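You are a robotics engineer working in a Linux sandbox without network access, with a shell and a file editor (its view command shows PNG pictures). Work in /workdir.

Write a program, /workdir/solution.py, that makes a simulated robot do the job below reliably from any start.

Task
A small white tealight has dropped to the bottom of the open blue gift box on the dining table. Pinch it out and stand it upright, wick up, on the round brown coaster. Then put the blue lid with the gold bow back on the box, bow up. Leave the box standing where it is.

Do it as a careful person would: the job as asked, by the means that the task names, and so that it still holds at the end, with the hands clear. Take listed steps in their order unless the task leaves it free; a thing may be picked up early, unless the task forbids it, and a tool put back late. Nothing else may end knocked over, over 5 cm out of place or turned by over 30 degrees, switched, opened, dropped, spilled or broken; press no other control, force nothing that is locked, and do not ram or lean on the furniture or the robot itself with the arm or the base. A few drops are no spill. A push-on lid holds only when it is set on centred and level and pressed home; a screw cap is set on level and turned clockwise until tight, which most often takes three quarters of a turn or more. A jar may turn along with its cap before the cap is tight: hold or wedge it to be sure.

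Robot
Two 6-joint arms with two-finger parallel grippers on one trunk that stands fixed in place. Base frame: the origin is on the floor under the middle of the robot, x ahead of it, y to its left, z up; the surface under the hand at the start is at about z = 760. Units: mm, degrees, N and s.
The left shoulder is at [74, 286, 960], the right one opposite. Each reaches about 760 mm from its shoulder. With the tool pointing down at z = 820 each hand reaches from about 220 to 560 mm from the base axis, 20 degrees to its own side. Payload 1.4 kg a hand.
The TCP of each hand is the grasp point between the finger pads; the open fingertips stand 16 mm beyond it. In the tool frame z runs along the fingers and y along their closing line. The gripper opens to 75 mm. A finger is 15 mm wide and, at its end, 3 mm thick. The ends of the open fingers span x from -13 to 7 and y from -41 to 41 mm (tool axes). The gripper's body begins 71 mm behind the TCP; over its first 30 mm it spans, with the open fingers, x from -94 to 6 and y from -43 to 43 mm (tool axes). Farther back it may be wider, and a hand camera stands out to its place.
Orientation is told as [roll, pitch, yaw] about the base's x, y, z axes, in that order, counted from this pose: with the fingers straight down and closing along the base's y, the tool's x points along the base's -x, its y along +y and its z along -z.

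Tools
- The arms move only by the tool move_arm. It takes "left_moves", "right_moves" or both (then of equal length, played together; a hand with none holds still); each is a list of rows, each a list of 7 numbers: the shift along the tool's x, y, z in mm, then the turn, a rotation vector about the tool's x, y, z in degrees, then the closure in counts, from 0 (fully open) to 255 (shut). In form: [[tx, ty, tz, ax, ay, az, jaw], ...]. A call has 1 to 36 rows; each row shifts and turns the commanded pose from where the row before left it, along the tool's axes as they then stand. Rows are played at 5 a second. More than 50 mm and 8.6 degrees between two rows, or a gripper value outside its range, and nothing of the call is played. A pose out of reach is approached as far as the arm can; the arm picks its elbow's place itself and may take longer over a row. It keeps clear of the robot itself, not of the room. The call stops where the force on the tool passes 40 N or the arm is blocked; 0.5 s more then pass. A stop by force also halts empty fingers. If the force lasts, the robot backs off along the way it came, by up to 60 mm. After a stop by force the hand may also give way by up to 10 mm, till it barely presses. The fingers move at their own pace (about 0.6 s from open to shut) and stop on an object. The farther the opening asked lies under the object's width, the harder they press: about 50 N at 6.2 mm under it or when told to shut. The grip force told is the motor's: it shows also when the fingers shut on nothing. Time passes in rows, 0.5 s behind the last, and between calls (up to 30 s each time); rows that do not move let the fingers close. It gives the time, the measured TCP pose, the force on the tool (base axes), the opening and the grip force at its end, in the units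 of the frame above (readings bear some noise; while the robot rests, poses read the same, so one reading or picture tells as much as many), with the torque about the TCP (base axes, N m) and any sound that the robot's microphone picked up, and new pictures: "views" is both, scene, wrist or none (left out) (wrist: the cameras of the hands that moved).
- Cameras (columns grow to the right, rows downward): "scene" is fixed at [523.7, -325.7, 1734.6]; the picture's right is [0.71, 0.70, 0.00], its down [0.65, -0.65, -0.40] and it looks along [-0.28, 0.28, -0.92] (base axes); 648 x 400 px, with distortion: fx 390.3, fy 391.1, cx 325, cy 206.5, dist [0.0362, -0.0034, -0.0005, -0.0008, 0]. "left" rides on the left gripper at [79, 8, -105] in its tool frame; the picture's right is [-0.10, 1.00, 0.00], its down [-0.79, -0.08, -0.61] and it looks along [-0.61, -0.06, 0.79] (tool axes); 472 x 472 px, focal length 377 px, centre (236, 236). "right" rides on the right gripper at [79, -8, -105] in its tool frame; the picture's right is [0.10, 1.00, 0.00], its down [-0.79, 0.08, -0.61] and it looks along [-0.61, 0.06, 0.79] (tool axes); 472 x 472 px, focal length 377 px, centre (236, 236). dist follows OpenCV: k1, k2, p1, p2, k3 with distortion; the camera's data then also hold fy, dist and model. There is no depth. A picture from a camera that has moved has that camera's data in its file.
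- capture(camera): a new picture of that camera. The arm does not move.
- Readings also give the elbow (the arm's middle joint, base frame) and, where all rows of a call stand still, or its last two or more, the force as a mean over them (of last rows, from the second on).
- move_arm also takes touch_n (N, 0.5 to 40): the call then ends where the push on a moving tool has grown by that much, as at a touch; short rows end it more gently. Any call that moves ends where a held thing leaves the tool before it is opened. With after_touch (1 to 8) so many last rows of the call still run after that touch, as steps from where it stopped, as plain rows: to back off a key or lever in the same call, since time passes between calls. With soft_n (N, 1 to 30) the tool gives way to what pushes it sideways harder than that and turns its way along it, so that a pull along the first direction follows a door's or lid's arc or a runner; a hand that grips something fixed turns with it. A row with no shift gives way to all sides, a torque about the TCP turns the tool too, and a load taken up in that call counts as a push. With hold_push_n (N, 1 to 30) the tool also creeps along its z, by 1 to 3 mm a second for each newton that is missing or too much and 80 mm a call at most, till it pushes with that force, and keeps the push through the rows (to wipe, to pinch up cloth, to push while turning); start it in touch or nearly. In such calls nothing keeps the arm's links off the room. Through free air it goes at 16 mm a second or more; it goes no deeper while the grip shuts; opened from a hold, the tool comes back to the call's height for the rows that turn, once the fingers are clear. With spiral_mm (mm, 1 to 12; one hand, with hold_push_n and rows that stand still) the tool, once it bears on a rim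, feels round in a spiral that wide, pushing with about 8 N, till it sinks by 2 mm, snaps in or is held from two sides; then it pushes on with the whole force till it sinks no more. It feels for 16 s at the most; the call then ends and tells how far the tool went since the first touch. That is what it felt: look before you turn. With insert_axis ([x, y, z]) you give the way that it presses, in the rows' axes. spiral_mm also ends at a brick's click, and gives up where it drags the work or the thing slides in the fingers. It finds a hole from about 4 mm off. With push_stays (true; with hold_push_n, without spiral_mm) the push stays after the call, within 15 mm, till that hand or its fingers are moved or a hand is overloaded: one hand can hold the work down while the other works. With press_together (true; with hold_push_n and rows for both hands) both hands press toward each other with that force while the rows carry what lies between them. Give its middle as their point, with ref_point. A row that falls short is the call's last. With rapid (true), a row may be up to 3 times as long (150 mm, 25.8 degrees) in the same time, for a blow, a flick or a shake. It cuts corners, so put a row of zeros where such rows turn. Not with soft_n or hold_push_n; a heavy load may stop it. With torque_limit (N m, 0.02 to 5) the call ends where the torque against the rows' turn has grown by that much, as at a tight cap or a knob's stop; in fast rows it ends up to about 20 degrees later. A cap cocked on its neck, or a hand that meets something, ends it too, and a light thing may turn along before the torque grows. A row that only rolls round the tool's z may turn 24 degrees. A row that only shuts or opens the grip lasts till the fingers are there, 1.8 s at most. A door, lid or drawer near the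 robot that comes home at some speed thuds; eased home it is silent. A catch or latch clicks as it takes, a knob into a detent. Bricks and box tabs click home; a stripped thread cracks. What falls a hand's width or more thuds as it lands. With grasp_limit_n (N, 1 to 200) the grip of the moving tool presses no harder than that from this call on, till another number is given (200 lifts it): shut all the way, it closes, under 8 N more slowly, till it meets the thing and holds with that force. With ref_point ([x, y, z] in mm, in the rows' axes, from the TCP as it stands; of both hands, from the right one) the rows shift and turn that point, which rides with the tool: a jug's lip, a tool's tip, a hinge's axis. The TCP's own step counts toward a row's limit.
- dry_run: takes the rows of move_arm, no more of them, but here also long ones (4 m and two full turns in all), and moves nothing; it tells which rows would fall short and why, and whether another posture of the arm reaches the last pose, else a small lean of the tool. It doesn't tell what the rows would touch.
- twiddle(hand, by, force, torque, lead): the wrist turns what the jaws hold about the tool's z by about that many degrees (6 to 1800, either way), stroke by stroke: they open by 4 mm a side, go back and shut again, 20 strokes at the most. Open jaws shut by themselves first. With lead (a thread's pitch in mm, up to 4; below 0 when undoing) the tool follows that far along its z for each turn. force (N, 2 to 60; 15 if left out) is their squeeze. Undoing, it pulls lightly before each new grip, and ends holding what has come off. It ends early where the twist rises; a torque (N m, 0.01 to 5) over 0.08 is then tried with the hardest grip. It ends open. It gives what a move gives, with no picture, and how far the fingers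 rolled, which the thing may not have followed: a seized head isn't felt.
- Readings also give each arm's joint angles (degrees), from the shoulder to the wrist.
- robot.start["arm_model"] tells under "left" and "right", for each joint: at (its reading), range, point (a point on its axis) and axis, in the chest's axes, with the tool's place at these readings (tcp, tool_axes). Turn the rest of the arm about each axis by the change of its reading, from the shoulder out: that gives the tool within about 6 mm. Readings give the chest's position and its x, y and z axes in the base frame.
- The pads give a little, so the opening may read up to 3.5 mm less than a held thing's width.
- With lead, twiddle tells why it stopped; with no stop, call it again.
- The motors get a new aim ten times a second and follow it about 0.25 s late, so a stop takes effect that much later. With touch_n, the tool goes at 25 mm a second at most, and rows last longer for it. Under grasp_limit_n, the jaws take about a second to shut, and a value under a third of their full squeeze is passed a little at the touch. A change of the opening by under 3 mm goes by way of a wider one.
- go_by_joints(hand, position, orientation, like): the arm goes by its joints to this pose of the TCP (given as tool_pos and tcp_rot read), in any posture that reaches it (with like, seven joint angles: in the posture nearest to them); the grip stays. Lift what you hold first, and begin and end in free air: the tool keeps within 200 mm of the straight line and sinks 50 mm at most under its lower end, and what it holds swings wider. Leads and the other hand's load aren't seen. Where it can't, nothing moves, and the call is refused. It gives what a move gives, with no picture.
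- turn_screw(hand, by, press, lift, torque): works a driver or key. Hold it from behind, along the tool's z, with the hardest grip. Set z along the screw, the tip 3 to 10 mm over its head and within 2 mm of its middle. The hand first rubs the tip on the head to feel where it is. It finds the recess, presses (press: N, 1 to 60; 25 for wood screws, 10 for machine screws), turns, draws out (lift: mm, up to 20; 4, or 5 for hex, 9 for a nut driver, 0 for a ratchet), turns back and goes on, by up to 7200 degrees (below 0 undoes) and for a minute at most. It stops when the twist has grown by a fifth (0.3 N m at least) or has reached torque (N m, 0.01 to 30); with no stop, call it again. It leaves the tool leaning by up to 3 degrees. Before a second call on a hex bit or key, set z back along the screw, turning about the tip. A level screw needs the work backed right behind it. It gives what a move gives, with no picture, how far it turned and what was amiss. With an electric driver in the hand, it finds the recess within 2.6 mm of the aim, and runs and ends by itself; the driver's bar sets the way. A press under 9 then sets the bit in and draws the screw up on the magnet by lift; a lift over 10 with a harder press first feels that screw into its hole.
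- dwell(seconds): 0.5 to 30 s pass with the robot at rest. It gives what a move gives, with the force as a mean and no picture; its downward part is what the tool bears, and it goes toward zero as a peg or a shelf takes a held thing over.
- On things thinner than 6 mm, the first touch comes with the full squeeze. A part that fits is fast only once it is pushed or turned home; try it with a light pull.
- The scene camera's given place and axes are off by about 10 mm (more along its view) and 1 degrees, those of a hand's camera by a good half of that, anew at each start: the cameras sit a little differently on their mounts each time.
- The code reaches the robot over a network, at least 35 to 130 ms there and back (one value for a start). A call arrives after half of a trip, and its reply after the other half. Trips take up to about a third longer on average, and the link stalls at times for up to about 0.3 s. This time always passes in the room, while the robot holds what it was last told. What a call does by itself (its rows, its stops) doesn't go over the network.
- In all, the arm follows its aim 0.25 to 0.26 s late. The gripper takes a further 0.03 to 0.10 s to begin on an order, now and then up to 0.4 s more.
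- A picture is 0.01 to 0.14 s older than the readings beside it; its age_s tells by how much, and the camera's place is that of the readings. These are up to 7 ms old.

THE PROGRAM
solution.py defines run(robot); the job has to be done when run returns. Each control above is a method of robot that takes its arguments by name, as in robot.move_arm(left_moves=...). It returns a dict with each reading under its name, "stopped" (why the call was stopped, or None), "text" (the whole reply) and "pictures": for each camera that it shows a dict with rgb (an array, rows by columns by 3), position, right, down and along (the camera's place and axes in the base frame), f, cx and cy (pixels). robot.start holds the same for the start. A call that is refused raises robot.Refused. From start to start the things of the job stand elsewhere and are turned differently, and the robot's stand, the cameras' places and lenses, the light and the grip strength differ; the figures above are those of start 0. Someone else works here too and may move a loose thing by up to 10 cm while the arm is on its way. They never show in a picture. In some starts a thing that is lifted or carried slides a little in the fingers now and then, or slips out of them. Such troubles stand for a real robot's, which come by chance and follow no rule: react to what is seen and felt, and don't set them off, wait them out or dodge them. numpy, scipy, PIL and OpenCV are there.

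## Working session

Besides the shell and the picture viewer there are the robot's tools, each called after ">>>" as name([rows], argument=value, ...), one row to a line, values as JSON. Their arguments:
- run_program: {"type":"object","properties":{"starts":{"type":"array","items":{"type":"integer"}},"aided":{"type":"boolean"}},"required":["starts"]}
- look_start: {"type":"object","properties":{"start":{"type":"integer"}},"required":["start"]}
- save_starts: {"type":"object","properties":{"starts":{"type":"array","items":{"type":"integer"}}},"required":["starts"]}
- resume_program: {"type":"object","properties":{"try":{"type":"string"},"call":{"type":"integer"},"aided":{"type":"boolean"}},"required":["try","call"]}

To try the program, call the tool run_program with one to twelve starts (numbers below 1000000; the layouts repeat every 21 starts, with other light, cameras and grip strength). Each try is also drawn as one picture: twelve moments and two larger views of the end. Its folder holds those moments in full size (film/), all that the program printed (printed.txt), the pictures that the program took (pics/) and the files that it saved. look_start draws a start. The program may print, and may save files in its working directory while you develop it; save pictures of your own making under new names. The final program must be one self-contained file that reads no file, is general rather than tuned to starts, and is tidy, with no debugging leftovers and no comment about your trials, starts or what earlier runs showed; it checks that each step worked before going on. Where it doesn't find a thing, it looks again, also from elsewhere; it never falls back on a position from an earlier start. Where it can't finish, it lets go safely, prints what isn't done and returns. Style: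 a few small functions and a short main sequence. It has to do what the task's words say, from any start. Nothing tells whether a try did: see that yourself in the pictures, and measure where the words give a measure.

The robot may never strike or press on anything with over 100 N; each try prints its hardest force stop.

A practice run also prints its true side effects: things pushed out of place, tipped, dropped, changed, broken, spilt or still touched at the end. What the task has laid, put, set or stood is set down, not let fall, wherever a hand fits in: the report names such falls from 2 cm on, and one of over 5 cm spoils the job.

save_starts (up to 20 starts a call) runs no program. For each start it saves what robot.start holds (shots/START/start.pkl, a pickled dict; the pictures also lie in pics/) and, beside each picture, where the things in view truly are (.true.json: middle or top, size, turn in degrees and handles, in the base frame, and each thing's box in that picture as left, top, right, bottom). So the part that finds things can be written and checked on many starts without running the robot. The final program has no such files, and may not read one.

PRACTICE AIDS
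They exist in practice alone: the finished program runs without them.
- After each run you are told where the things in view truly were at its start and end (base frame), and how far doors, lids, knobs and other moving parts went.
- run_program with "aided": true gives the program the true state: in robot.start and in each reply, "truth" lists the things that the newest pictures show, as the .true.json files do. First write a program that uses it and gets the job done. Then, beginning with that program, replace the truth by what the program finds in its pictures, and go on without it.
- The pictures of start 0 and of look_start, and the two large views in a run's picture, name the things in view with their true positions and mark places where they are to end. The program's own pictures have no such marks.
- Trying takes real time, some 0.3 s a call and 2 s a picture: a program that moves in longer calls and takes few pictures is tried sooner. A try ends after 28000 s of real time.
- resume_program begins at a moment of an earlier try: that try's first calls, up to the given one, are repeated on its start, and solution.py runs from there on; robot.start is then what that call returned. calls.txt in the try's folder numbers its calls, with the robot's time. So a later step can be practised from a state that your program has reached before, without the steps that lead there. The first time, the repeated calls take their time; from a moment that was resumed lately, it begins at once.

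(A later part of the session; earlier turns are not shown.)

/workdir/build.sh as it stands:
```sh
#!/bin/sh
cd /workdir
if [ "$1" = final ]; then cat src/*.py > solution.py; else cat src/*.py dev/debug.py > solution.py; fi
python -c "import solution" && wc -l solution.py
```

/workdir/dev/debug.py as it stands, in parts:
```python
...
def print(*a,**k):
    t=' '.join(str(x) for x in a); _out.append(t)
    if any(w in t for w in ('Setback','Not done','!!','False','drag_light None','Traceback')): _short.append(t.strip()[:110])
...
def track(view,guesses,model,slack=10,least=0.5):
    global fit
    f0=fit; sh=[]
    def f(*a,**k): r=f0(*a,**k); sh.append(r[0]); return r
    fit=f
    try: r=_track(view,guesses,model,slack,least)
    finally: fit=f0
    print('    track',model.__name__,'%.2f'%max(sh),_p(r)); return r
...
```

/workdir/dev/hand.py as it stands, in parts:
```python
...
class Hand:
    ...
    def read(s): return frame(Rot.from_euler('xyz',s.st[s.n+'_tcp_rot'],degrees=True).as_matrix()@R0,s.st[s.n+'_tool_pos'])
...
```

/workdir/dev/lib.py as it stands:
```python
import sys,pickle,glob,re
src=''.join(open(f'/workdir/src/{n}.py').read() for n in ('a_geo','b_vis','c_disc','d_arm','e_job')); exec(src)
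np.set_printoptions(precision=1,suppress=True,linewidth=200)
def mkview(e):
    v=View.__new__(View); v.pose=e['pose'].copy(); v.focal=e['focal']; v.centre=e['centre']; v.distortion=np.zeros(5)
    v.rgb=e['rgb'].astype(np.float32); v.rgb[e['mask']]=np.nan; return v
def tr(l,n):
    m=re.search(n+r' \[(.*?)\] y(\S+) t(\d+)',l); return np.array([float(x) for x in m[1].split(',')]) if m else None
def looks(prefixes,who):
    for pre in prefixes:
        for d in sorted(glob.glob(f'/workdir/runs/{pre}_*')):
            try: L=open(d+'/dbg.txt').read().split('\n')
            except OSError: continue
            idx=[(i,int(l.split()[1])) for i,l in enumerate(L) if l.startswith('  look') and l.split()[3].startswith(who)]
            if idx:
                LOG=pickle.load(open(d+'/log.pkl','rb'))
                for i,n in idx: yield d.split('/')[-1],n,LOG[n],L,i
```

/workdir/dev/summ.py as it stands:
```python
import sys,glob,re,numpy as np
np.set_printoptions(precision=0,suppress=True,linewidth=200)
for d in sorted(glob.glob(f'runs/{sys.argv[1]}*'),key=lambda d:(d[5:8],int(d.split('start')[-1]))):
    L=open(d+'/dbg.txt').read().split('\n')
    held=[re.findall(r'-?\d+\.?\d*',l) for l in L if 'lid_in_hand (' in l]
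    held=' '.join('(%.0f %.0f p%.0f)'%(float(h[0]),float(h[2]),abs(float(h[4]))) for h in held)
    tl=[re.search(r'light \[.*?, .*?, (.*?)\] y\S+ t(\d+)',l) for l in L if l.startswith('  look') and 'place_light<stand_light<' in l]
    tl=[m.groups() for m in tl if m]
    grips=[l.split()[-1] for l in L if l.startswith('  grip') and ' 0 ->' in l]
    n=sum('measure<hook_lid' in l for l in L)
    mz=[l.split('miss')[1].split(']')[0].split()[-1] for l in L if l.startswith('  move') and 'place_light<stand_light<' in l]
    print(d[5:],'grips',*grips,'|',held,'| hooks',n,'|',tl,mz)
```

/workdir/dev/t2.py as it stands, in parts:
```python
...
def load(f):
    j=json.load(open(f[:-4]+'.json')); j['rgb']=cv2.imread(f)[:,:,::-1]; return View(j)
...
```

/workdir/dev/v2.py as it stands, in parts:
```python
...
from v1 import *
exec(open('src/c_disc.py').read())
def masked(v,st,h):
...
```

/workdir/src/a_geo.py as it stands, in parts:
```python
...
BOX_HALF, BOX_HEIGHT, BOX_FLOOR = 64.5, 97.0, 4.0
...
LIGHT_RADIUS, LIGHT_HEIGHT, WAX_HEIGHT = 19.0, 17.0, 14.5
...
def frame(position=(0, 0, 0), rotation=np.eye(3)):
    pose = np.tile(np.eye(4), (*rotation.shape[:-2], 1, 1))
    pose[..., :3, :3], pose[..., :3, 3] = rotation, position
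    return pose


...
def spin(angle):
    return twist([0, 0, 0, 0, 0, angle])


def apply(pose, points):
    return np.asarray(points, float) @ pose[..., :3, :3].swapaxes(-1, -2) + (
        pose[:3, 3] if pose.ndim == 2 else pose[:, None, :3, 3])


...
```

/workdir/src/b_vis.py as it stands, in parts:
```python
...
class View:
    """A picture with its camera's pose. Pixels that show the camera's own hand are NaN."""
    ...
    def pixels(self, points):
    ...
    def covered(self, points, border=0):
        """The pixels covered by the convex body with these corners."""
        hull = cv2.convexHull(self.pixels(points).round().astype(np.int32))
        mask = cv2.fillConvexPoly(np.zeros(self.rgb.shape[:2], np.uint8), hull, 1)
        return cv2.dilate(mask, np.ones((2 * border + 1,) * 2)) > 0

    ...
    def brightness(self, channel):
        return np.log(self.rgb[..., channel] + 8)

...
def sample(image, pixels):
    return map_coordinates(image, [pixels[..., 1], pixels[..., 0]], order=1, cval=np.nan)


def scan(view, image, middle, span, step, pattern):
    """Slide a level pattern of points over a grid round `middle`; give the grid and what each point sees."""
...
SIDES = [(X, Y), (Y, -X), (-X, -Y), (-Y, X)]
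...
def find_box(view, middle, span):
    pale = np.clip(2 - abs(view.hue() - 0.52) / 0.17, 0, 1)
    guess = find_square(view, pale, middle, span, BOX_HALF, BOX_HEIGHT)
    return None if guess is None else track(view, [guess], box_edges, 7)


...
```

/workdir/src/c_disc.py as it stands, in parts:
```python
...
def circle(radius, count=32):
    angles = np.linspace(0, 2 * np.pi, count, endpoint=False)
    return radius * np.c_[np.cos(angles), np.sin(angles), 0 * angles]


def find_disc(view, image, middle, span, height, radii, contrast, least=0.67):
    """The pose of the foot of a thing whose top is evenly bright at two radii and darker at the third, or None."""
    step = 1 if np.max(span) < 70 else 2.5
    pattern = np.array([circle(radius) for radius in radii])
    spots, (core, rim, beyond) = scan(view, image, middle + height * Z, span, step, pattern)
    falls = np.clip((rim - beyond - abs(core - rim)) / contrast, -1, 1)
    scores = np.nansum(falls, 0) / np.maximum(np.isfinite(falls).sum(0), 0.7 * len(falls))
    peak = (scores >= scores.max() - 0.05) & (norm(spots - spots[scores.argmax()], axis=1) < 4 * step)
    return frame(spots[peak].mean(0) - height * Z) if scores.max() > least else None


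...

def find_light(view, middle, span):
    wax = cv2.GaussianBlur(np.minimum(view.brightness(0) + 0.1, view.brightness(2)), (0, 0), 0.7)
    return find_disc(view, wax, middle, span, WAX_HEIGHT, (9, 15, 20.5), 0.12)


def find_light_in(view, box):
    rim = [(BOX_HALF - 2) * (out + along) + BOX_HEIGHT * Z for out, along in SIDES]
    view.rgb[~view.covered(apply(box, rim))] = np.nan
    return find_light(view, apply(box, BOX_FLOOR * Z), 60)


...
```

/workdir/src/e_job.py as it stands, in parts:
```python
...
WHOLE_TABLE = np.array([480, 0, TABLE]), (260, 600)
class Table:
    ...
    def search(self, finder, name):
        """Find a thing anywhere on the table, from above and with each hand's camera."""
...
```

View /workdir/dev/w.png

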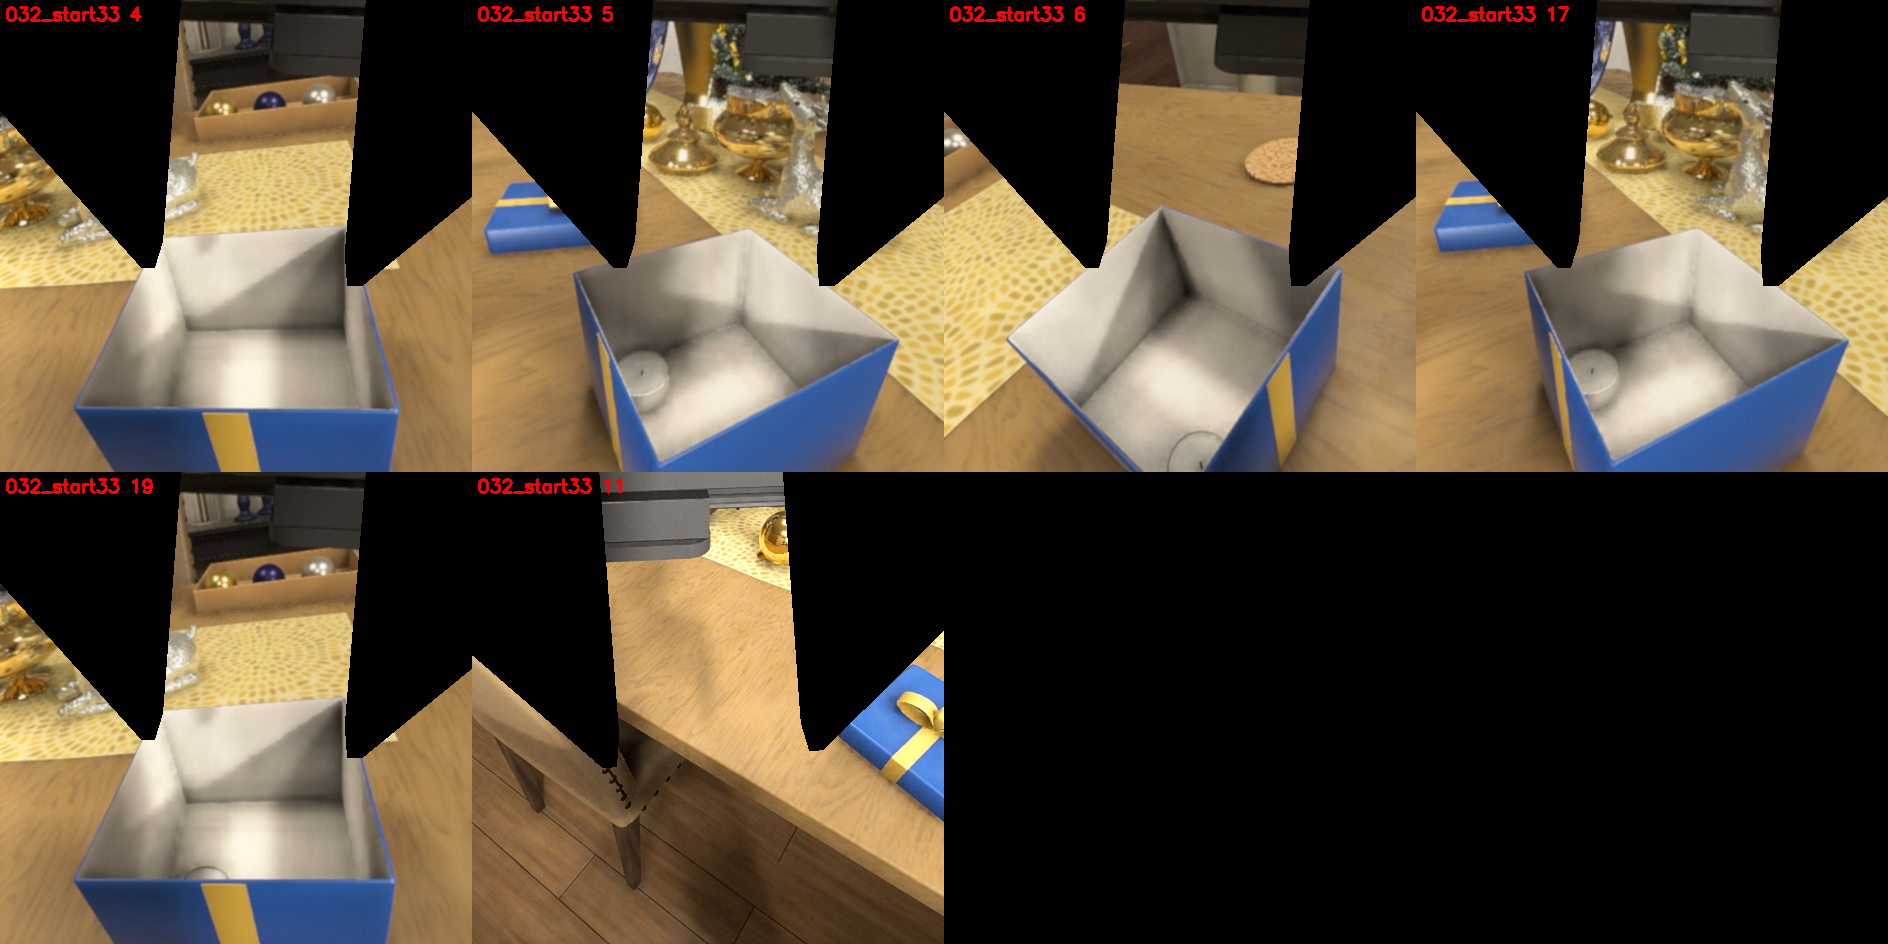

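```bash
cd /workdir; cat > dev/l9.py <<'E'
exec(open('dev/lib.py').read())
import os
data=[]
pres=sorted({d.split('/')[-1][:3] for d in glob.glob('runs/0*') if os.path.exists(d+'/dbg.txt')})
for name,n,e,L,i in looks(pres,'watch<look_into_box'):
    lt,bx=tr(L[i],'light'),tr(L[i],'t box')
    m=re.search(r'track box_edges \S+ \[(.*?)\] y(\S+)',L[i+1])
    if m is None or bx is None: continue
    v=mkview(e)
    seen=track(v,[frame([float(x) for x in m[1].split()])@spin(float(m[2]))],box_edges,least=0.4)
    if seen is None: continue
    byaw=float(re.search(r't box \[.*?\] y(\S+)',L[i])[1])+90
    tilt=re.search(r'light \[.*?\] y\S+ t(\d+)',L[i])
    true=None if lt is None else apply(spin(-byaw),lt-bx)[:2]
    if tilt and int(tilt[1])>10: continue
    e['pose']=inv(seen)@v.pose
    data.append((name,n,e,true))
pickle.dump(data,open('dev/inbox.pkl','wb')); print(len(data))
E
time python dev/l9.py
cat > dev/l10.py <<'E'
exec(open('dev/lib.py').read())
data=pickle.load(open('dev/inbox.pkl','rb'))
rim = [(BOX_HALF - 2) * (out + along) + BOX_HEIGHT * Z for out, along in SIDES]
rows=[]
for name,n,e,true in data:
    v=mkview(e); v.rgb[~v.covered(rim)]=np.nan
    wax = cv2.GaussianBlur(np.minimum(v.brightness(0) + 0.1, v.brightness(2)), (0, 0), 0.7)
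    pattern = np.array([circle(radius) for radius in (9,15,20.5)])
    spots, (core, r, beyond) = scan(v, wax, (BOX_FLOOR+WAX_HEIGHT) * Z, 60, 1, pattern)
    falls = np.clip((r - beyond - abs(core - r)) / 0.12, -1, 1)
    scores = np.nansum(falls, 0) / np.maximum(np.isfinite(falls).sum(0), 0.7 * len(falls))
    p=spots[scores.argmax()]; err=99 if true is None else norm(p[:2]-true)
    vis=0 if true is None else np.isfinite(sample(wax,v.pixels(np.r_[true,18.5]+circle(17)))).mean()
    w=[sample(v.brightness(1), v.pixels(p+circle(radius))) for radius in (1, 2, 3, 4, 5, 6, 13)]
    wick=np.nanmedian(w[-1])-np.min(w[:-1])
    rows.append((scores.max(),err,vis,wick))
    if scores.max()<0.72 or err>5: print(name,n,'%.2f err %.0f vis %.2f wick %.2f'%rows[-1],true)
rows=np.array(rows); g=rows[rows[:,1]<5]; print(len(rows),np.nanpercentile(g,[0,1,5,50],axis=0).round(2).tolist())
E
python dev/l10.py 2>&1 | grep -v -i warn
```

```text
839
015_start57 4 0.29 err 1 vis 0.47 wick nan [-35. -17.]
015_start57 6 0.35 err 1 vis 0.47 wick nan [-35. -17.]
018_start4 8 0.32 err 121 vis 0.00 wick 0.04 [  -9. -113.]
018_start4 9 0.28 err 112 vis 0.00 wick -0.01 [  -9. -113.]
018_start4 10 0.30 err 126 vis 0.81 wick 0.02 [  -9. -113.]
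018_start4 16 0.30 err 119 vis 0.00 wick 0.04 [  -9. -113.]
018_start4 17 0.28 err 108 vis 0.00 wick -0.01 [  -9. -113.]
018_start4 18 0.27 err 123 vis 0.81 wick 0.02 [  -9. -113.]
018_start4 24 0.33 err 121 vis 0.00 wick 0.05 [  -9. -113.]
018_start4 25 0.30 err 116 vis 0.00 wick 0.03 [  -9. -113.]
018_start4 26 0.27 err 119 vis 0.84 wick -0.02 [  -9. -113.]
018_start4 32 0.32 err 119 vis 0.00 wick 0.04 [  -9. -113.]
018_start4 33 0.29 err 114 vis 0.00 wick -0.01 [  -9. -113.]
018_start4 34 0.27 err 117 vis 0.81 wick -0.00 [  -9. -113.]
018_start4 40 0.31 err 116 vis 0.00 wick -0.02 [  -9. -113.]
018_start4 41 0.30 err 108 vis 0.00 wick 0.00 [  -9. -113.]
018_start4 42 0.32 err 124 vis 0.84 wick 0.02 [  -9. -113.]
018_start7 6 0.21 err 232 vis 0.00 wick -0.03 [-108. -179.]
018_start7 7 0.18 err 227 vis 0.00 wick -0.00 [-108. -179.]
018_start7 8 0.26 err 204 vis 0.00 wick 0.02 [-108. -179.]
021_start9 5 0.68 err 3 vis 0.47 wick nan [-30.   9.]
021_start9 6 0.49 err 2 vis 0.41 wick nan [-36.  12.]
021_start9 8 0.46 err 3 vis 0.41 wick nan [-36.  12.]
027_start75 8 0.48 err 0 vis 0.41 wick nan [-23.  25.]
027_start75 10 0.27 err 57 vis 0.28 wick -0.02 [-31.  26.]
027_start75 12 0.30 err 66 vis 0.00 wick -0.03 [-40.  21.]
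027_start75 14 0.28 err 67 vis 0.00 wick -0.04 [-40.  21.]
027_start75 15 0.31 err 23 vis 0.34 wick 0.70 [-26.  16.]
027_start75 17 0.39 err 1 vis 0.34 wick nan [-26.  16.]
027_start78 3 0.67 err 1 vis 0.47 wick nan [-35.  -4.]
027_start79 4 0.32 err 39 vis 0.41 wick 0.02 [-32.7  38.4]
027_start79 12 0.44 err 1 vis 0.41 wick nan [-33.9  -6.6]
027_start80 7 0.61 err 1 vis 0.47 wick nan [-36.  34.]
027_start80 9 0.71 err 1 vis 0.53 wick nan [-36.  34.]
027_start81 9 0.35 err 0 vis 0.47 wick nan [-31.  37.]
028_start84 4 0.56 err 1 vis 0.47 wick nan [-36.  28.]
028_start89 4 0.47 err 1 vis 0.41 wick nan [-35.  -6.]
029_start83 4 0.25 err 55 vis 0.22 wick -0.02 [-29.   8.]
029_start83 6 0.23 err 49 vis 0.16 wick -0.01 [-29.   8.]
029_start92 4 0.69 err 0 vis 0.50 wick nan [-34.  18.]
032_start28 7 0.22 err 301 vis 0.00 wick -0.03 [ -63. -275.]
032_start28 8 0.18 err 299 vis 0.00 wick -0.02 [ -63. -275.]
032_start28 9 0.30 err 253 vis 0.00 wick 0.00 [ -63. -275.]
032_start30 7 0.21 err 326 vis 0.00 wick 0.02 [-137. -270.]
032_start30 8 0.22 err 319 vis 0.00 wick 0.02 [-137. -270.]
032_start30 9 0.25 err 326 vis 0.00 wick 0.01 [-137. -270.]
032_start31 7 0.19 err 203 vis 0.00 wick -0.04 [ -37. -181.]
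032_start31 8 0.20 err 200 vis 0.00 wick -0.02 [ -37. -181.]
032_start31 9 0.29 err 218 vis 0.00 wick 0.08 [ -37. -181.]
032_start32 7 0.28 err 255 vis 0.00 wick 0.07 [ -46. -240.]
032_start32 8 0.27 err 236 vis 0.00 wick -0.02 [ -46. -240.]
032_start32 9 0.32 err 258 vis 0.00 wick 0.02 [ -46. -240.]
032_start33 4 0.32 err 51 vis 0.00 wick -0.00 [-36.  39.]
032_start33 5 0.66 err 2 vis 0.66 wick 0.41 [-36.  39.]
032_start33 6 0.36 err 1 vis 0.31 wick nan [-36.  39.]
032_start33 16 0.23 err 53 vis 0.00 wick 0.00 [-36.  39.]
032_start33 18 0.31 err 50 vis 0.00 wick -0.00 [-36.  39.]
032_start33 19 0.31 err 39 vis 0.03 wick -0.01 [-26.  31.]
032_start33 21 0.24 err 64 vis 0.00 wick 0.04 [-26.  31.]
032_start33 22 0.49 err 1 vis 0.47 wick nan [-12.  22.]
032_start33 24 0.52 err 1 vis 0.47 wick nan [-12.  22.]
032_start34 7 0.21 err 309 vis 0.00 wick 0.07 [-118. -231.]
032_start34 8 0.17 err 281 vis 0.00 wick -0.02 [-118. -231.]
032_start34 9 0.22 err 242 vis 0.00 wick -0.00 [-118. -231.]
032_start36 9 0.16 err 291 vis 0.00 wick 0.08 [ -46. -281.]
032_start36 10 0.22 err 261 vis 0.00 wick 0.06 [ -46. -281.]
032_start36 11 0.26 err 253 vis 0.00 wick 0.04 [ -46. -281.]
032_start37 7 0.29 err 194 vis 0.00 wick 0.00 [   3. -190.]
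032_start37 8 0.26 err 189 vis 0.00 wick -0.00 [   3. -190.]
032_start37 9 0.27 err 198 vis 0.00 wick 0.01 [   3. -190.]
839 [[0.29, 0.0, 0.31, 0.37], [0.48, 0.0, 0.47, 0.44], [0.85, 0.0, 0.62, 0.53], [1.0, 1.0, 1.0, 1.13]]
real	2m5.229s
user	2m2.435s
sys	0m2.592s
```

```bash
cd /workdir; cat > dev/l11.py <<'E'
exec(open('dev/lib.py').read())
import json
from PIL import Image
def load(p):
    d=json.load(open(p[:-3]+'json')); d=d.get('camera',d); d['rgb']=np.array(Image.open(p).convert('RGB')); return View(d)
rim = [(BOX_HALF - 2) * (out + along) + BOX_HEIGHT * Z for out, along in SIDES]
def peak(p):
    v=load(p); box=find_box(v,*WHOLE_TABLE)
    if box is None: return np.nan,0
    v.pose=inv(box)@v.pose; v.rgb[~v.covered(rim)]=np.nan
    wax = cv2.GaussianBlur(np.minimum(v.brightness(0) + 0.1, v.brightness(2)), (0, 0), 0.7)
    pattern = np.array([circle(radius) for radius in (9,15,20.5)])
    spots, (core, r, beyond) = scan(v, wax, (BOX_FLOOR+WAX_HEIGHT) * Z, 60, 1, pattern)
    falls = np.clip((r - beyond - abs(core - r)) / 0.12, -1, 1)
    scores = np.nansum(falls, 0) / np.maximum(np.isfinite(falls).sum(0), 0.7 * len(falls))
    return scores.max(),norm(spots[scores.argmax()][:2])
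R=[]
for d in sorted(glob.glob('runs/02[12]*')+glob.glob('runs/01[45]*')):
    ps=sorted(glob.glob(d+'/pics/*scene.png'))
    if len(ps)<4: continue
    R.append([*peak(ps[1]),*peak(ps[-1])])
R=np.array(R); np.set_printoptions(precision=2); print(len(R)); print(np.nanpercentile(R,[0,5,25,50,95,100],axis=0))
print(peak('runs/032_start33/pics/037_scene.png'))
E
python dev/l11.py 2>&1 | tail
```

```text
40
[[ 0.9   1.    0.1   0.  ]
 [ 0.9   1.    0.12  0.  ]
 [ 0.99  1.41  0.17  6.91]
 [ 1.    2.    0.21 30.5 ]
 [ 1.    4.19  0.28 47.48]
 [ 1.    6.    0.34 55.76]]
(np.float64(0.24752961737768991), np.float64(28.600699292150182))
```

```bash
cd /workdir; python - <<'E'
def sub(path,a,b):
    s=open(path).read(); assert s.count(a)==1,(path,a,s.count(a)); open(path,'w').write(s.replace(a,b))
sub('src/c_disc.py','def find_light(view, middle, span):','def find_light(view, middle, span, least=0.67):')
sub('src/c_disc.py','(9, 15, 20.5), 0.12)','(9, 15, 20.5), 0.12, least)')
sub('src/c_disc.py','''def find_light_in(view, box):
''','''def find_light_in(view, box):
    """Nothing else in the box looks like the tealight, so a half hidden or shaded one will do."""
''')
sub('src/c_disc.py','apply(box, BOX_FLOOR * Z), 60)','apply(box, BOX_FLOOR * Z), 60, 0.45)')
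sub('src/c_disc.py','radii, contrast, least=0.67):','radii, contrast, least):')
E
./build.sh
```

```text
1120 solution.py
```

>>> run_program(starts=[38,39,96,97,98,99,33,12,75,54,20,41], aided=true)

```text
start 38: the program ran to its end; ended at 97 s after 80 calls; force stops 0; side effects: none; picture: runs/033_start38/film.png
truly, at the start (base frame, mm): tealight middle [520.0, -148.0, 772.0], turned -90.0 degrees; coaster top [566.0, -387.0, 766.0], turned 11.0 degrees; box lid middle [446.0, 29.0, 786.0], turned 37.0 degrees; gift box middle [520.0, -148.0, 808.0], turned -90.0 degrees; napkin ring middle [370.0, -268.0, 774.0], turned -90.0 degrees; coaster middle [566.0, -387.0, 763.0], turned 11.0 degrees
truly, at the end (base frame, mm): tealight middle [568.0, -388.0, 774.0], turned -99.0 degrees; coaster top [566.0, -387.0, 766.0], turned 11.0 degrees; box lid middle [521.0, -145.0, 857.0], turned 1.0 degrees; gift box middle [521.0, -146.0, 808.0], turned -90.0 degrees; napkin ring middle [370.0, -268.0, 774.0], turned -90.0 degrees; coaster middle [566.0, -387.0, 763.0], turned 11.0 degrees; jar lid middle [692.0, 400.0, 816.0], turned -10.0 degrees

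start 39: the program ran to its end; ended at 103 s after 84 calls; force stops 0; side effects: none; picture: runs/033_start39/film.png
truly, at the start (base frame, mm): tealight middle [520.0, -37.0, 772.0], turned -90.0 degrees; coaster top [566.0, -193.0, 766.0], turned 3.0 degrees; box lid middle [393.0, 230.0, 786.0], turned 49.0 degrees; gift box middle [520.0, -37.0, 808.0], turned -90.0 degrees; napkin ring middle [370.0, -157.0, 774.0], turned -90.0 degrees; coaster middle [566.0, -193.0, 763.0], turned 3.0 degrees
truly, at the end (base frame, mm): tealight middle [568.0, -197.0, 774.0], turned -82.0 degrees; coaster top [566.0, -193.0, 766.0], turned 4.0 degrees; box lid middle [523.0, -35.0, 857.0], turned 1.0 degrees; gift box middle [524.0, -34.0, 808.0], turned -89.0 degrees; napkin ring middle [370.0, -157.0, 774.0], turned -90.0 degrees; coaster middle [566.0, -193.0, 763.0], turned 4.0 degrees; jar lid middle [692.0, 450.0, 816.0], turned -10.0 degrees

start 96: the program ran to its end; ended at 192 s after 161 calls; force stops 0; side effects: none; picture: runs/033_start96/film.png
truly, at the start (base frame, mm): tealight middle [536.0, 0.0, 772.0], turned -90.0 degrees; coaster top [625.0, -285.0, 766.0], turned -2.0 degrees; box lid middle [504.0, 328.0, 786.0], turned 74.0 degrees; gift box middle [536.0, 0.0, 808.0], turned -90.0 degrees; napkin ring middle [386.0, -120.0, 774.0], turned -90.0 degrees
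truly, at the end (base frame, mm): tealight middle [623.0, -288.0, 774.0], turned -86.0 degrees; coaster top [625.0, -285.0, 766.0], turned -2.0 degrees; box lid middle [540.0, -1.0, 857.0], turned -1.0 degrees; gift box middle [540.0, 0.0, 808.0], turned -91.0 degrees; napkin ring middle [386.0, -120.0, 774.0], turned -90.0 degrees; coaster middle [625.0, -285.0, 763.0], turned -2.0 degrees
pinch_light False; drag_light None; drag_light None; drag_light None; !! right stopped in row 5 (right hand): the held thing left the tool; the commanded pose is now the measured o; Setback: the right arm stopped: stopped in row 5 (right hand): the held thing left the tool; the commanded pos

start 97: the program ran to its end; ended at 97 s after 82 calls; force stops 0; side effects: none; picture: runs/033_start97/film.png
truly, at the start (base frame, mm): tealight middle [470.0, 145.0, 772.0], turned -90.0 degrees; coaster top [345.0, -79.0, 766.0], turned 108.0 degrees; box lid middle [458.0, 462.0, 786.0], turned 118.0 degrees; gift box middle [470.0, 145.0, 808.0], turned -90.0 degrees; coaster middle [345.0, -79.0, 763.0], turned 108.0 degrees; napkin ring middle [320.0, 25.0, 774.0], turned -90.0 degrees
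truly, at the end (base frame, mm): tealight middle [348.0, -82.0, 774.0], turned -141.0 degrees; coaster top [345.0, -79.0, 766.0], turned 108.0 degrees; box lid middle [470.0, 141.0, 857.0], turned 179.0 degrees; gift box middle [471.0, 141.0, 808.0], turned -91.0 degrees; coaster middle [345.0, -79.0, 763.0], turned 108.0 degrees; napkin ring middle [320.0, 25.0, 774.0], turned -90.0 degrees; jar lid middle [642.0, 500.0, 816.0], turned -10.0 degrees

start 98: the program ran to its end; ended at 101 s after 79 calls; force stops 0; side effects: none; picture: runs/033_start98/film.png
truly, at the start (base frame, mm): tealight middle [520.0, -34.0, 772.0], turned -90.0 degrees; coaster top [482.0, -285.0, 766.0], turned -150.0 degrees; box lid middle [416.0, 226.0, 786.0], turned -20.0 degrees; gift box middle [520.0, -34.0, 808.0], turned -90.0 degrees; napkin ring middle [370.0, -154.0, 774.0], turned -90.0 degrees; coaster middle [482.0, -285.0, 763.0], turned -150.0 degrees
truly, at the end (base frame, mm): tealight middle [483.0, -285.0, 774.0], turned -86.0 degrees; coaster top [482.0, -285.0, 766.0], turned -149.0 degrees; box lid middle [522.0, -37.0, 857.0], turned 0.0 degrees; gift box middle [523.0, -37.0, 808.0], turned -90.0 degrees; napkin ring middle [370.0, -154.0, 774.0], turned -90.0 degrees; coaster middle [482.0, -285.0, 763.0], turned -149.0 degrees

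start 99: the program ran to its end; ended at 102 s after 80 calls; force stops 0; side effects: none; picture: runs/033_start99/film.png
truly, at the start (base frame, mm): tealight middle [520.0, 192.0, 772.0], turned -90.0 degrees; coaster top [469.0, -104.0, 766.0], turned 157.0 degrees; box lid middle [505.0, 431.0, 786.0], turned -38.0 degrees; gift box middle [520.0, 192.0, 808.0], turned -90.0 degrees; napkin ring middle [370.0, 72.0, 774.0], turned -90.0 degrees; coaster middle [469.0, -104.0, 763.0], turned 157.0 degrees
truly, at the end (base frame, mm): tealight middle [473.0, -105.0, 774.0], turned -136.0 degrees; coaster top [469.0, -104.0, 766.0], turned 157.0 degrees; box lid middle [522.0, 187.0, 857.0], turned 0.0 degrees; napkin ring middle [370.0, 72.0, 774.0], turned -90.0 degrees; coaster middle [469.0, -104.0, 763.0], turned 157.0 degrees; jar lid middle [692.0, 450.0, 816.0], turned -10.0 degrees

start 33: the program ran to its end; ended at 176 s after 144 calls; force stops 0; side effects: none; picture: runs/033_start33/film.png
truly, at the start (base frame, mm): tealight middle [536.0, 0.0, 772.0], turned -90.0 degrees; coaster top [625.0, -285.0, 766.0], turned -2.0 degrees; box lid middle [504.0, 328.0, 786.0], turned 74.0 degrees; gift box middle [536.0, 0.0, 808.0], turned -90.0 degrees; napkin ring middle [386.0, -120.0, 774.0], turned -90.0 degrees; coaster middle [625.0, -285.0, 763.0], turned -2.0 degrees
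truly, at the end (base frame, mm): tealight middle [625.0, -289.0, 774.0], turned -89.0 degrees; coaster top [625.0, -285.0, 766.0], turned -2.0 degrees; box lid middle [538.0, -6.0, 857.0], turned -1.0 degrees; gift box middle [539.0, -5.0, 808.0], turned -91.0 degrees; napkin ring middle [386.0, -120.0, 774.0], turned -90.0 degrees; coaster middle [625.0, -285.0, 763.0], turned -2.0 degrees
pinch_light False; drag_light None; drag_light None; drag_light None

start 12: the program ran to its end; ended at 103 s after 83 calls; force stops 0; side effects: none; picture: runs/033_start12/film.png
truly, at the start (base frame, mm): tealight middle [536.0, 0.0, 772.0], turned -90.0 degrees; coaster top [625.0, -285.0, 766.0], turned -2.0 degrees; box lid middle [504.0, 328.0, 786.0], turned 74.0 degrees; gift box middle [536.0, 0.0, 808.0], turned -90.0 degrees; napkin ring middle [386.0, -120.0, 774.0], turned -90.0 degrees; coaster middle [625.0, -285.0, 763.0], turned -2.0 degrees
truly, at the end (base frame, mm): tealight middle [621.0, -287.0, 774.0], turned -87.0 degrees; coaster top [625.0, -285.0, 766.0], turned -2.0 degrees; box lid middle [536.0, -7.0, 857.0], turned -1.0 degrees; gift box middle [537.0, -7.0, 808.0], turned -91.0 degrees; napkin ring middle [386.0, -120.0, 774.0], turned -90.0 degrees; coaster middle [625.0, -285.0, 763.0], turned -2.0 degrees

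start 75: the program ran to its end; ended at 97 s after 80 calls; force stops 0; side effects: none; picture: runs/033_start75/film.png
truly, at the start (base frame, mm): tealight middle [536.0, 0.0, 772.0], turned -90.0 degrees; coaster top [625.0, -285.0, 766.0], turned -2.0 degrees; box lid middle [504.0, 328.0, 786.0], turned 74.0 degrees; gift box middle [536.0, 0.0, 808.0], turned -90.0 degrees; napkin ring middle [386.0, -120.0, 774.0], turned -90.0 degrees
truly, at the end (base frame, mm): tealight middle [624.0, -285.0, 774.0], turned -87.0 degrees; coaster top [625.0, -285.0, 766.0], turned -2.0 degrees; box lid middle [536.0, -6.0, 857.0], turned -1.0 degrees; gift box middle [537.0, -6.0, 808.0], turned -91.0 degrees; napkin ring middle [386.0, -120.0, 774.0], turned -90.0 degrees; coaster middle [625.0, -285.0, 763.0], turned -2.0 degrees

start 54: the program ran to its end; ended at 161 s after 132 calls; force stops 0; side effects: none; picture: runs/033_start54/film.png
truly, at the start (base frame, mm): tealight middle [536.0, 0.0, 772.0], turned -90.0 degrees; coaster top [625.0, -285.0, 766.0], turned -2.0 degrees; box lid middle [504.0, 328.0, 786.0], turned 74.0 degrees; gift box middle [536.0, 0.0, 808.0], turned -90.0 degrees; napkin ring middle [386.0, -120.0, 774.0], turned -90.0 degrees; coaster middle [625.0, -285.0, 763.0], turned -2.0 degrees
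truly, at the end (base frame, mm): tealight middle [625.0, -288.0, 774.0], turned -84.0 degrees; coaster top [625.0, -285.0, 766.0], turned -2.0 degrees; box lid middle [538.0, -6.0, 857.0], turned -1.0 degrees; gift box middle [539.0, -6.0, 808.0], turned -91.0 degrees; napkin ring middle [386.0, -120.0, 774.0], turned -90.0 degrees; coaster middle [625.0, -285.0, 763.0], turned -2.0 degrees
pinch_light False; drag_light None; Setback: the lid is sliding out

start 20: the program ran to its end; ended at 135 s after 119 calls; force stops 0; side effects: none; picture: runs/033_start20/film.png
truly, at the start (base frame, mm): tealight middle [570.0, 237.0, 772.0], turned -90.0 degrees; coaster top [530.0, 4.0, 766.0], turned -5.0 degrees; box lid middle [554.0, 503.0, 786.0], turned 23.0 degrees; gift box middle [570.0, 237.0, 808.0], turned -90.0 degrees; napkin ring middle [420.0, 117.0, 774.0], turned -90.0 degrees; coaster middle [530.0, 4.0, 763.0], turned -5.0 degrees
truly, at the end (base frame, mm): tealight middle [531.0, 7.0, 774.0], turned -120.0 degrees; coaster top [530.0, 4.0, 766.0], turned -5.0 degrees; box lid middle [572.0, 233.0, 857.0], turned 0.0 degrees; gift box middle [573.0, 233.0, 808.0], turned -90.0 degrees; napkin ring middle [420.0, 117.0, 774.0], turned -90.0 degrees; coaster middle [530.0, 4.0, 763.0], turned -5.0 degrees
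pinch_light False; drag_light None; pinch_light False

start 41: the program ran to its end; ended at 121 s after 106 calls; force stops 0; side effects: none; picture: runs/033_start41/film.png
truly, at the start (base frame, mm): tealight middle [570.0, 237.0, 772.0], turned -90.0 degrees; coaster top [530.0, 4.0, 766.0], turned -5.0 degrees; box lid middle [554.0, 503.0, 786.0], turned 23.0 degrees; gift box middle [570.0, 237.0, 808.0], turned -90.0 degrees; coaster middle [530.0, 4.0, 763.0], turned -5.0 degrees; napkin ring middle [420.0, 117.0, 774.0], turned -90.0 degrees
truly, at the end (base frame, mm): tealight middle [534.0, 4.0, 774.0], turned -114.0 degrees; coaster top [530.0, 4.0, 766.0], turned -5.0 degrees; box lid middle [569.0, 233.0, 857.0], turned 0.0 degrees; napkin ring middle [420.0, 117.0, 774.0], turned -90.0 degrees; coaster middle [530.0, 4.0, 763.0], turned -5.0 degrees
pinch_light False; drag_light None
```

```bash
cd /workdir; grep -n -B6 -A8 '!!' runs/033_start96/dbg.txt | cut -c1-215; python dev/summ.py 033
```

```text
101-    find_light [-4.6 -8.2  4. ] y-0.0 s0.0
102-  move r travel<pinch_light<fetch_light t=82 [528.6 -10.5 910. ] y-1 t28 m-9 miss [-0.3  1.7  0.7] w 47.9
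103-  move r travel<pinch_light<fetch_light t=83 [528.6 -10.5 878.6] y-1 t28 m1 miss [4.4 3.8 3.8] w 47.9
104-  move r pinch_light<fetch_light<stand_light t=86 [528.6 -10.5 805.6] y-1 t28 m18 miss [-0.3 -0.  -0.8] w 47.9
105-  move r pinch_light<fetch_light<stand_light t=87 [528.6 -10.5 783.6] y-1 t28 m22 miss [2.8 2.  5.3] w 47.9
106-  grip r 0 -> 37.2
107:  !! right stopped in row 5 (right hand): the held thing left the tool; the commanded pose is now the measured one []
108-Setback: the right arm stopped: stopped in row 5 (right hand): the held thing left the tool; the commanded pose is now the measured one
109-  move r park<retreat<clear t=95 [ 300.8 -332.5  958.2] y-0 t15 m59 miss [-0.6 -3.4  0.5] w 75.0
110-    track box_edges 0.84 [539.2  -3.3 777.6] y-0.6 s2.8
111-  move r watch<survey<stand_light t=98 [474.7 -43.1 960.5] y32 t20 m24 miss [-2.3 -2.   3.6] w 75.0
112-  look 15 r watch<survey<stand_light mount 1.00 light [527.0, -1.0, 772.0] y-87.0 t0 | x lid [504.0, 328.0, 786.0] y74.0 t0 | t box [536.0, 0.0, 808.0] y-90.0 t0 | aster [625.0, -285.0, 763.0] y-2.0 t0
113-    track box_edges 0.93 [539.   -4.2 759.5] y-0.7 s0.6
114-    correct r [ 0.   0.  -0.5 -0.6  0.  -0. ] => [ 1.4 -8.4 -2. ] [ 1.2  0.2 -0. ]
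115-  move r park<survey<stand_light t=101 [ 300.6 -334.8  958. ] y-0 t15 m60 miss [ 1.5 -1.5  0.5] w 75.0
033_start12 grips 36.4 16.3 | (24 40 p40) (24 40 p40) | hooks 6 | [('828.0', '1')] ['0.7', '5.3']
033_start20 grips 0.0 36.5 16.5 | (18 43 p30) (18 44 p30) | hooks 5 | [('824.0', '1')] ['-2.', '7.3']
033_start33 grips 0.0 37.4 16.4 | (21 41 p35) (20 42 p35) | hooks 6 | [('827.0', '6')] ['-1.1', '6.3']
033_start38 grips 36.5 15.0 | (15 47 p25) (14 47 p25) | hooks 5 | [('824.0', '0')] ['-1.4', '4.5']
033_start39 grips 36.5 16.3 | (27 38 p45) (26 37 p45) | hooks 5 | [('828.0', '2')] ['-0.8', '5.']
033_start41 grips 36.3 16.5 | (17 42 p30) (18 43 p30) | hooks 5 | [('825.0', '2')] ['-2.7', '5.1']
033_start54 grips 36.2 16.6 14.6 16.8 | (28 43 p41) (28 42 p41) | hooks 5 | [('827.0', '1')] ['-4.7', '5.7']
033_start75 grips 36.4 16.3 | (21 42 p35) (21 42 p35) | hooks 5 | [('827.0', '1')] ['-1.4', '5.1']
033_start96 grips 0.0 37.2 36.3 16.7 | (21 41 p36) (21 41 p36) | hooks 7 | [('830.0', '5')] ['0.1', '6.3']
033_start97 grips 36.5 15.2 | (16 48 p24) (16 48 p24) | hooks 6 | [('824.0', '1')] ['-5.4', '3.8']
033_start98 grips 36.5 16.2 | (27 36 p45) (27 37 p45) | hooks 5 | [('828.0', '1')] ['0.8', '3.6']
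033_start99 grips 36.5 15.2 | (18 50 p25) (17 50 p25) | hooks 5 | [('811.0', '4')] ['0.1', '3.2']
```

View /workdir/runs/033_start96/film.png

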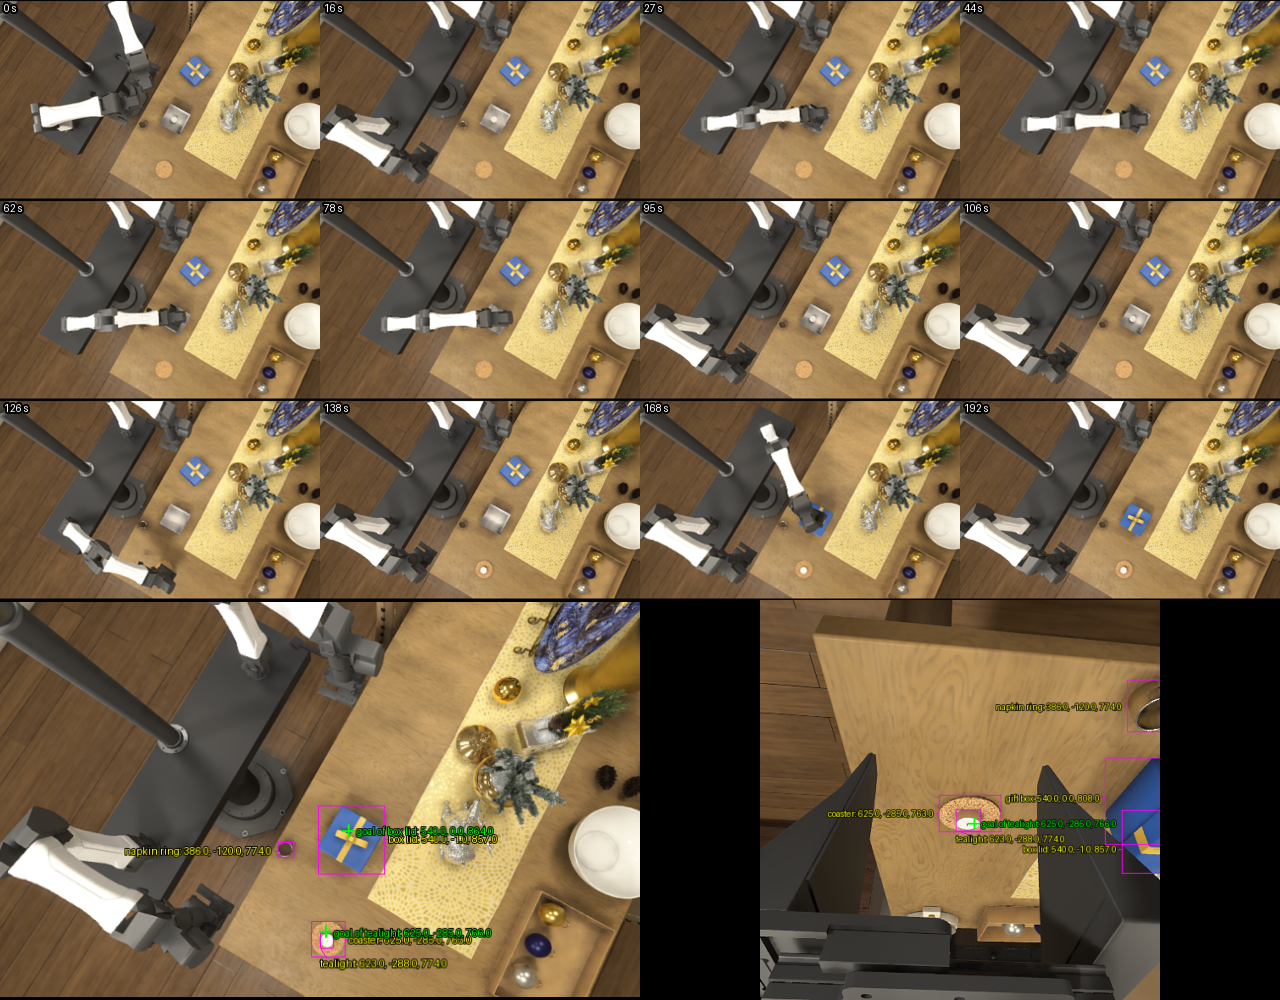

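```bash
cd /workdir; ./build.sh final; rm -rf old/src_033; cp -r src old/src_033; awk 'length>120' solution.py; grep -n 'open(\|pickle\|truth\|print\|#' solution.py; python - <<'E'
import ast,re,collections
s=open('solution.py').read(); t=ast.parse(s)
names=[n.name for n in ast.walk(t) if isinstance(n,(ast.FunctionDef,ast.ClassDef))]
for n in t.body:
    if isinstance(n,ast.Assign):
        names+=[x.id for tg in n.targets for x in ast.walk(tg) if isinstance(x,ast.Name)]
    if isinstance(n,(ast.Import,ast.ImportFrom)): names+=[a.asname or a.name for a in n.names]
print('unused:',[n for n in names if len(re.findall(r'\b'+n+r'\b',s))<2])
print(sorted([(n.end_lineno-n.lineno+1,n.name) for n in ast.walk(t) if isinstance(n,ast.FunctionDef)])[-6:])
E
md5sum solution.py
```

```text
1051 solution.py
23:# ---------------------------------------------------------------- geometry
91:# ---------------------------------------------------------------- pictures
146:# ---------------------------------------------------------------- box and lid
284:# ---------------------------------------------------------------- coaster and tealight
348:# ---------------------------------------------------------------- arms
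606:# ---------------------------------------------------------------- the table
663:# ---------------------------------------------------------------- the tealight
841:# ---------------------------------------------------------------- the lid
978:    # From here on the lid may cling to the box, so after a setback it is left on the box and not carried back.
1031:# ---------------------------------------------------------------- the job
1041:            print('Setback:', trouble)
1048:        print('Not done: the tealight is not on the coaster, and the lid is not on the box.')
1050:        print('Not done: the lid is not on the box.')
unused: []
[(17, 'solve'), (19, 'lid_edges'), (20, 'move'), (24, 'place_light'), (27, 'fit'), (30, 'hook_lid')]
a0ec685c23d24df0ca9f7a5aa279926c  solution.py
```

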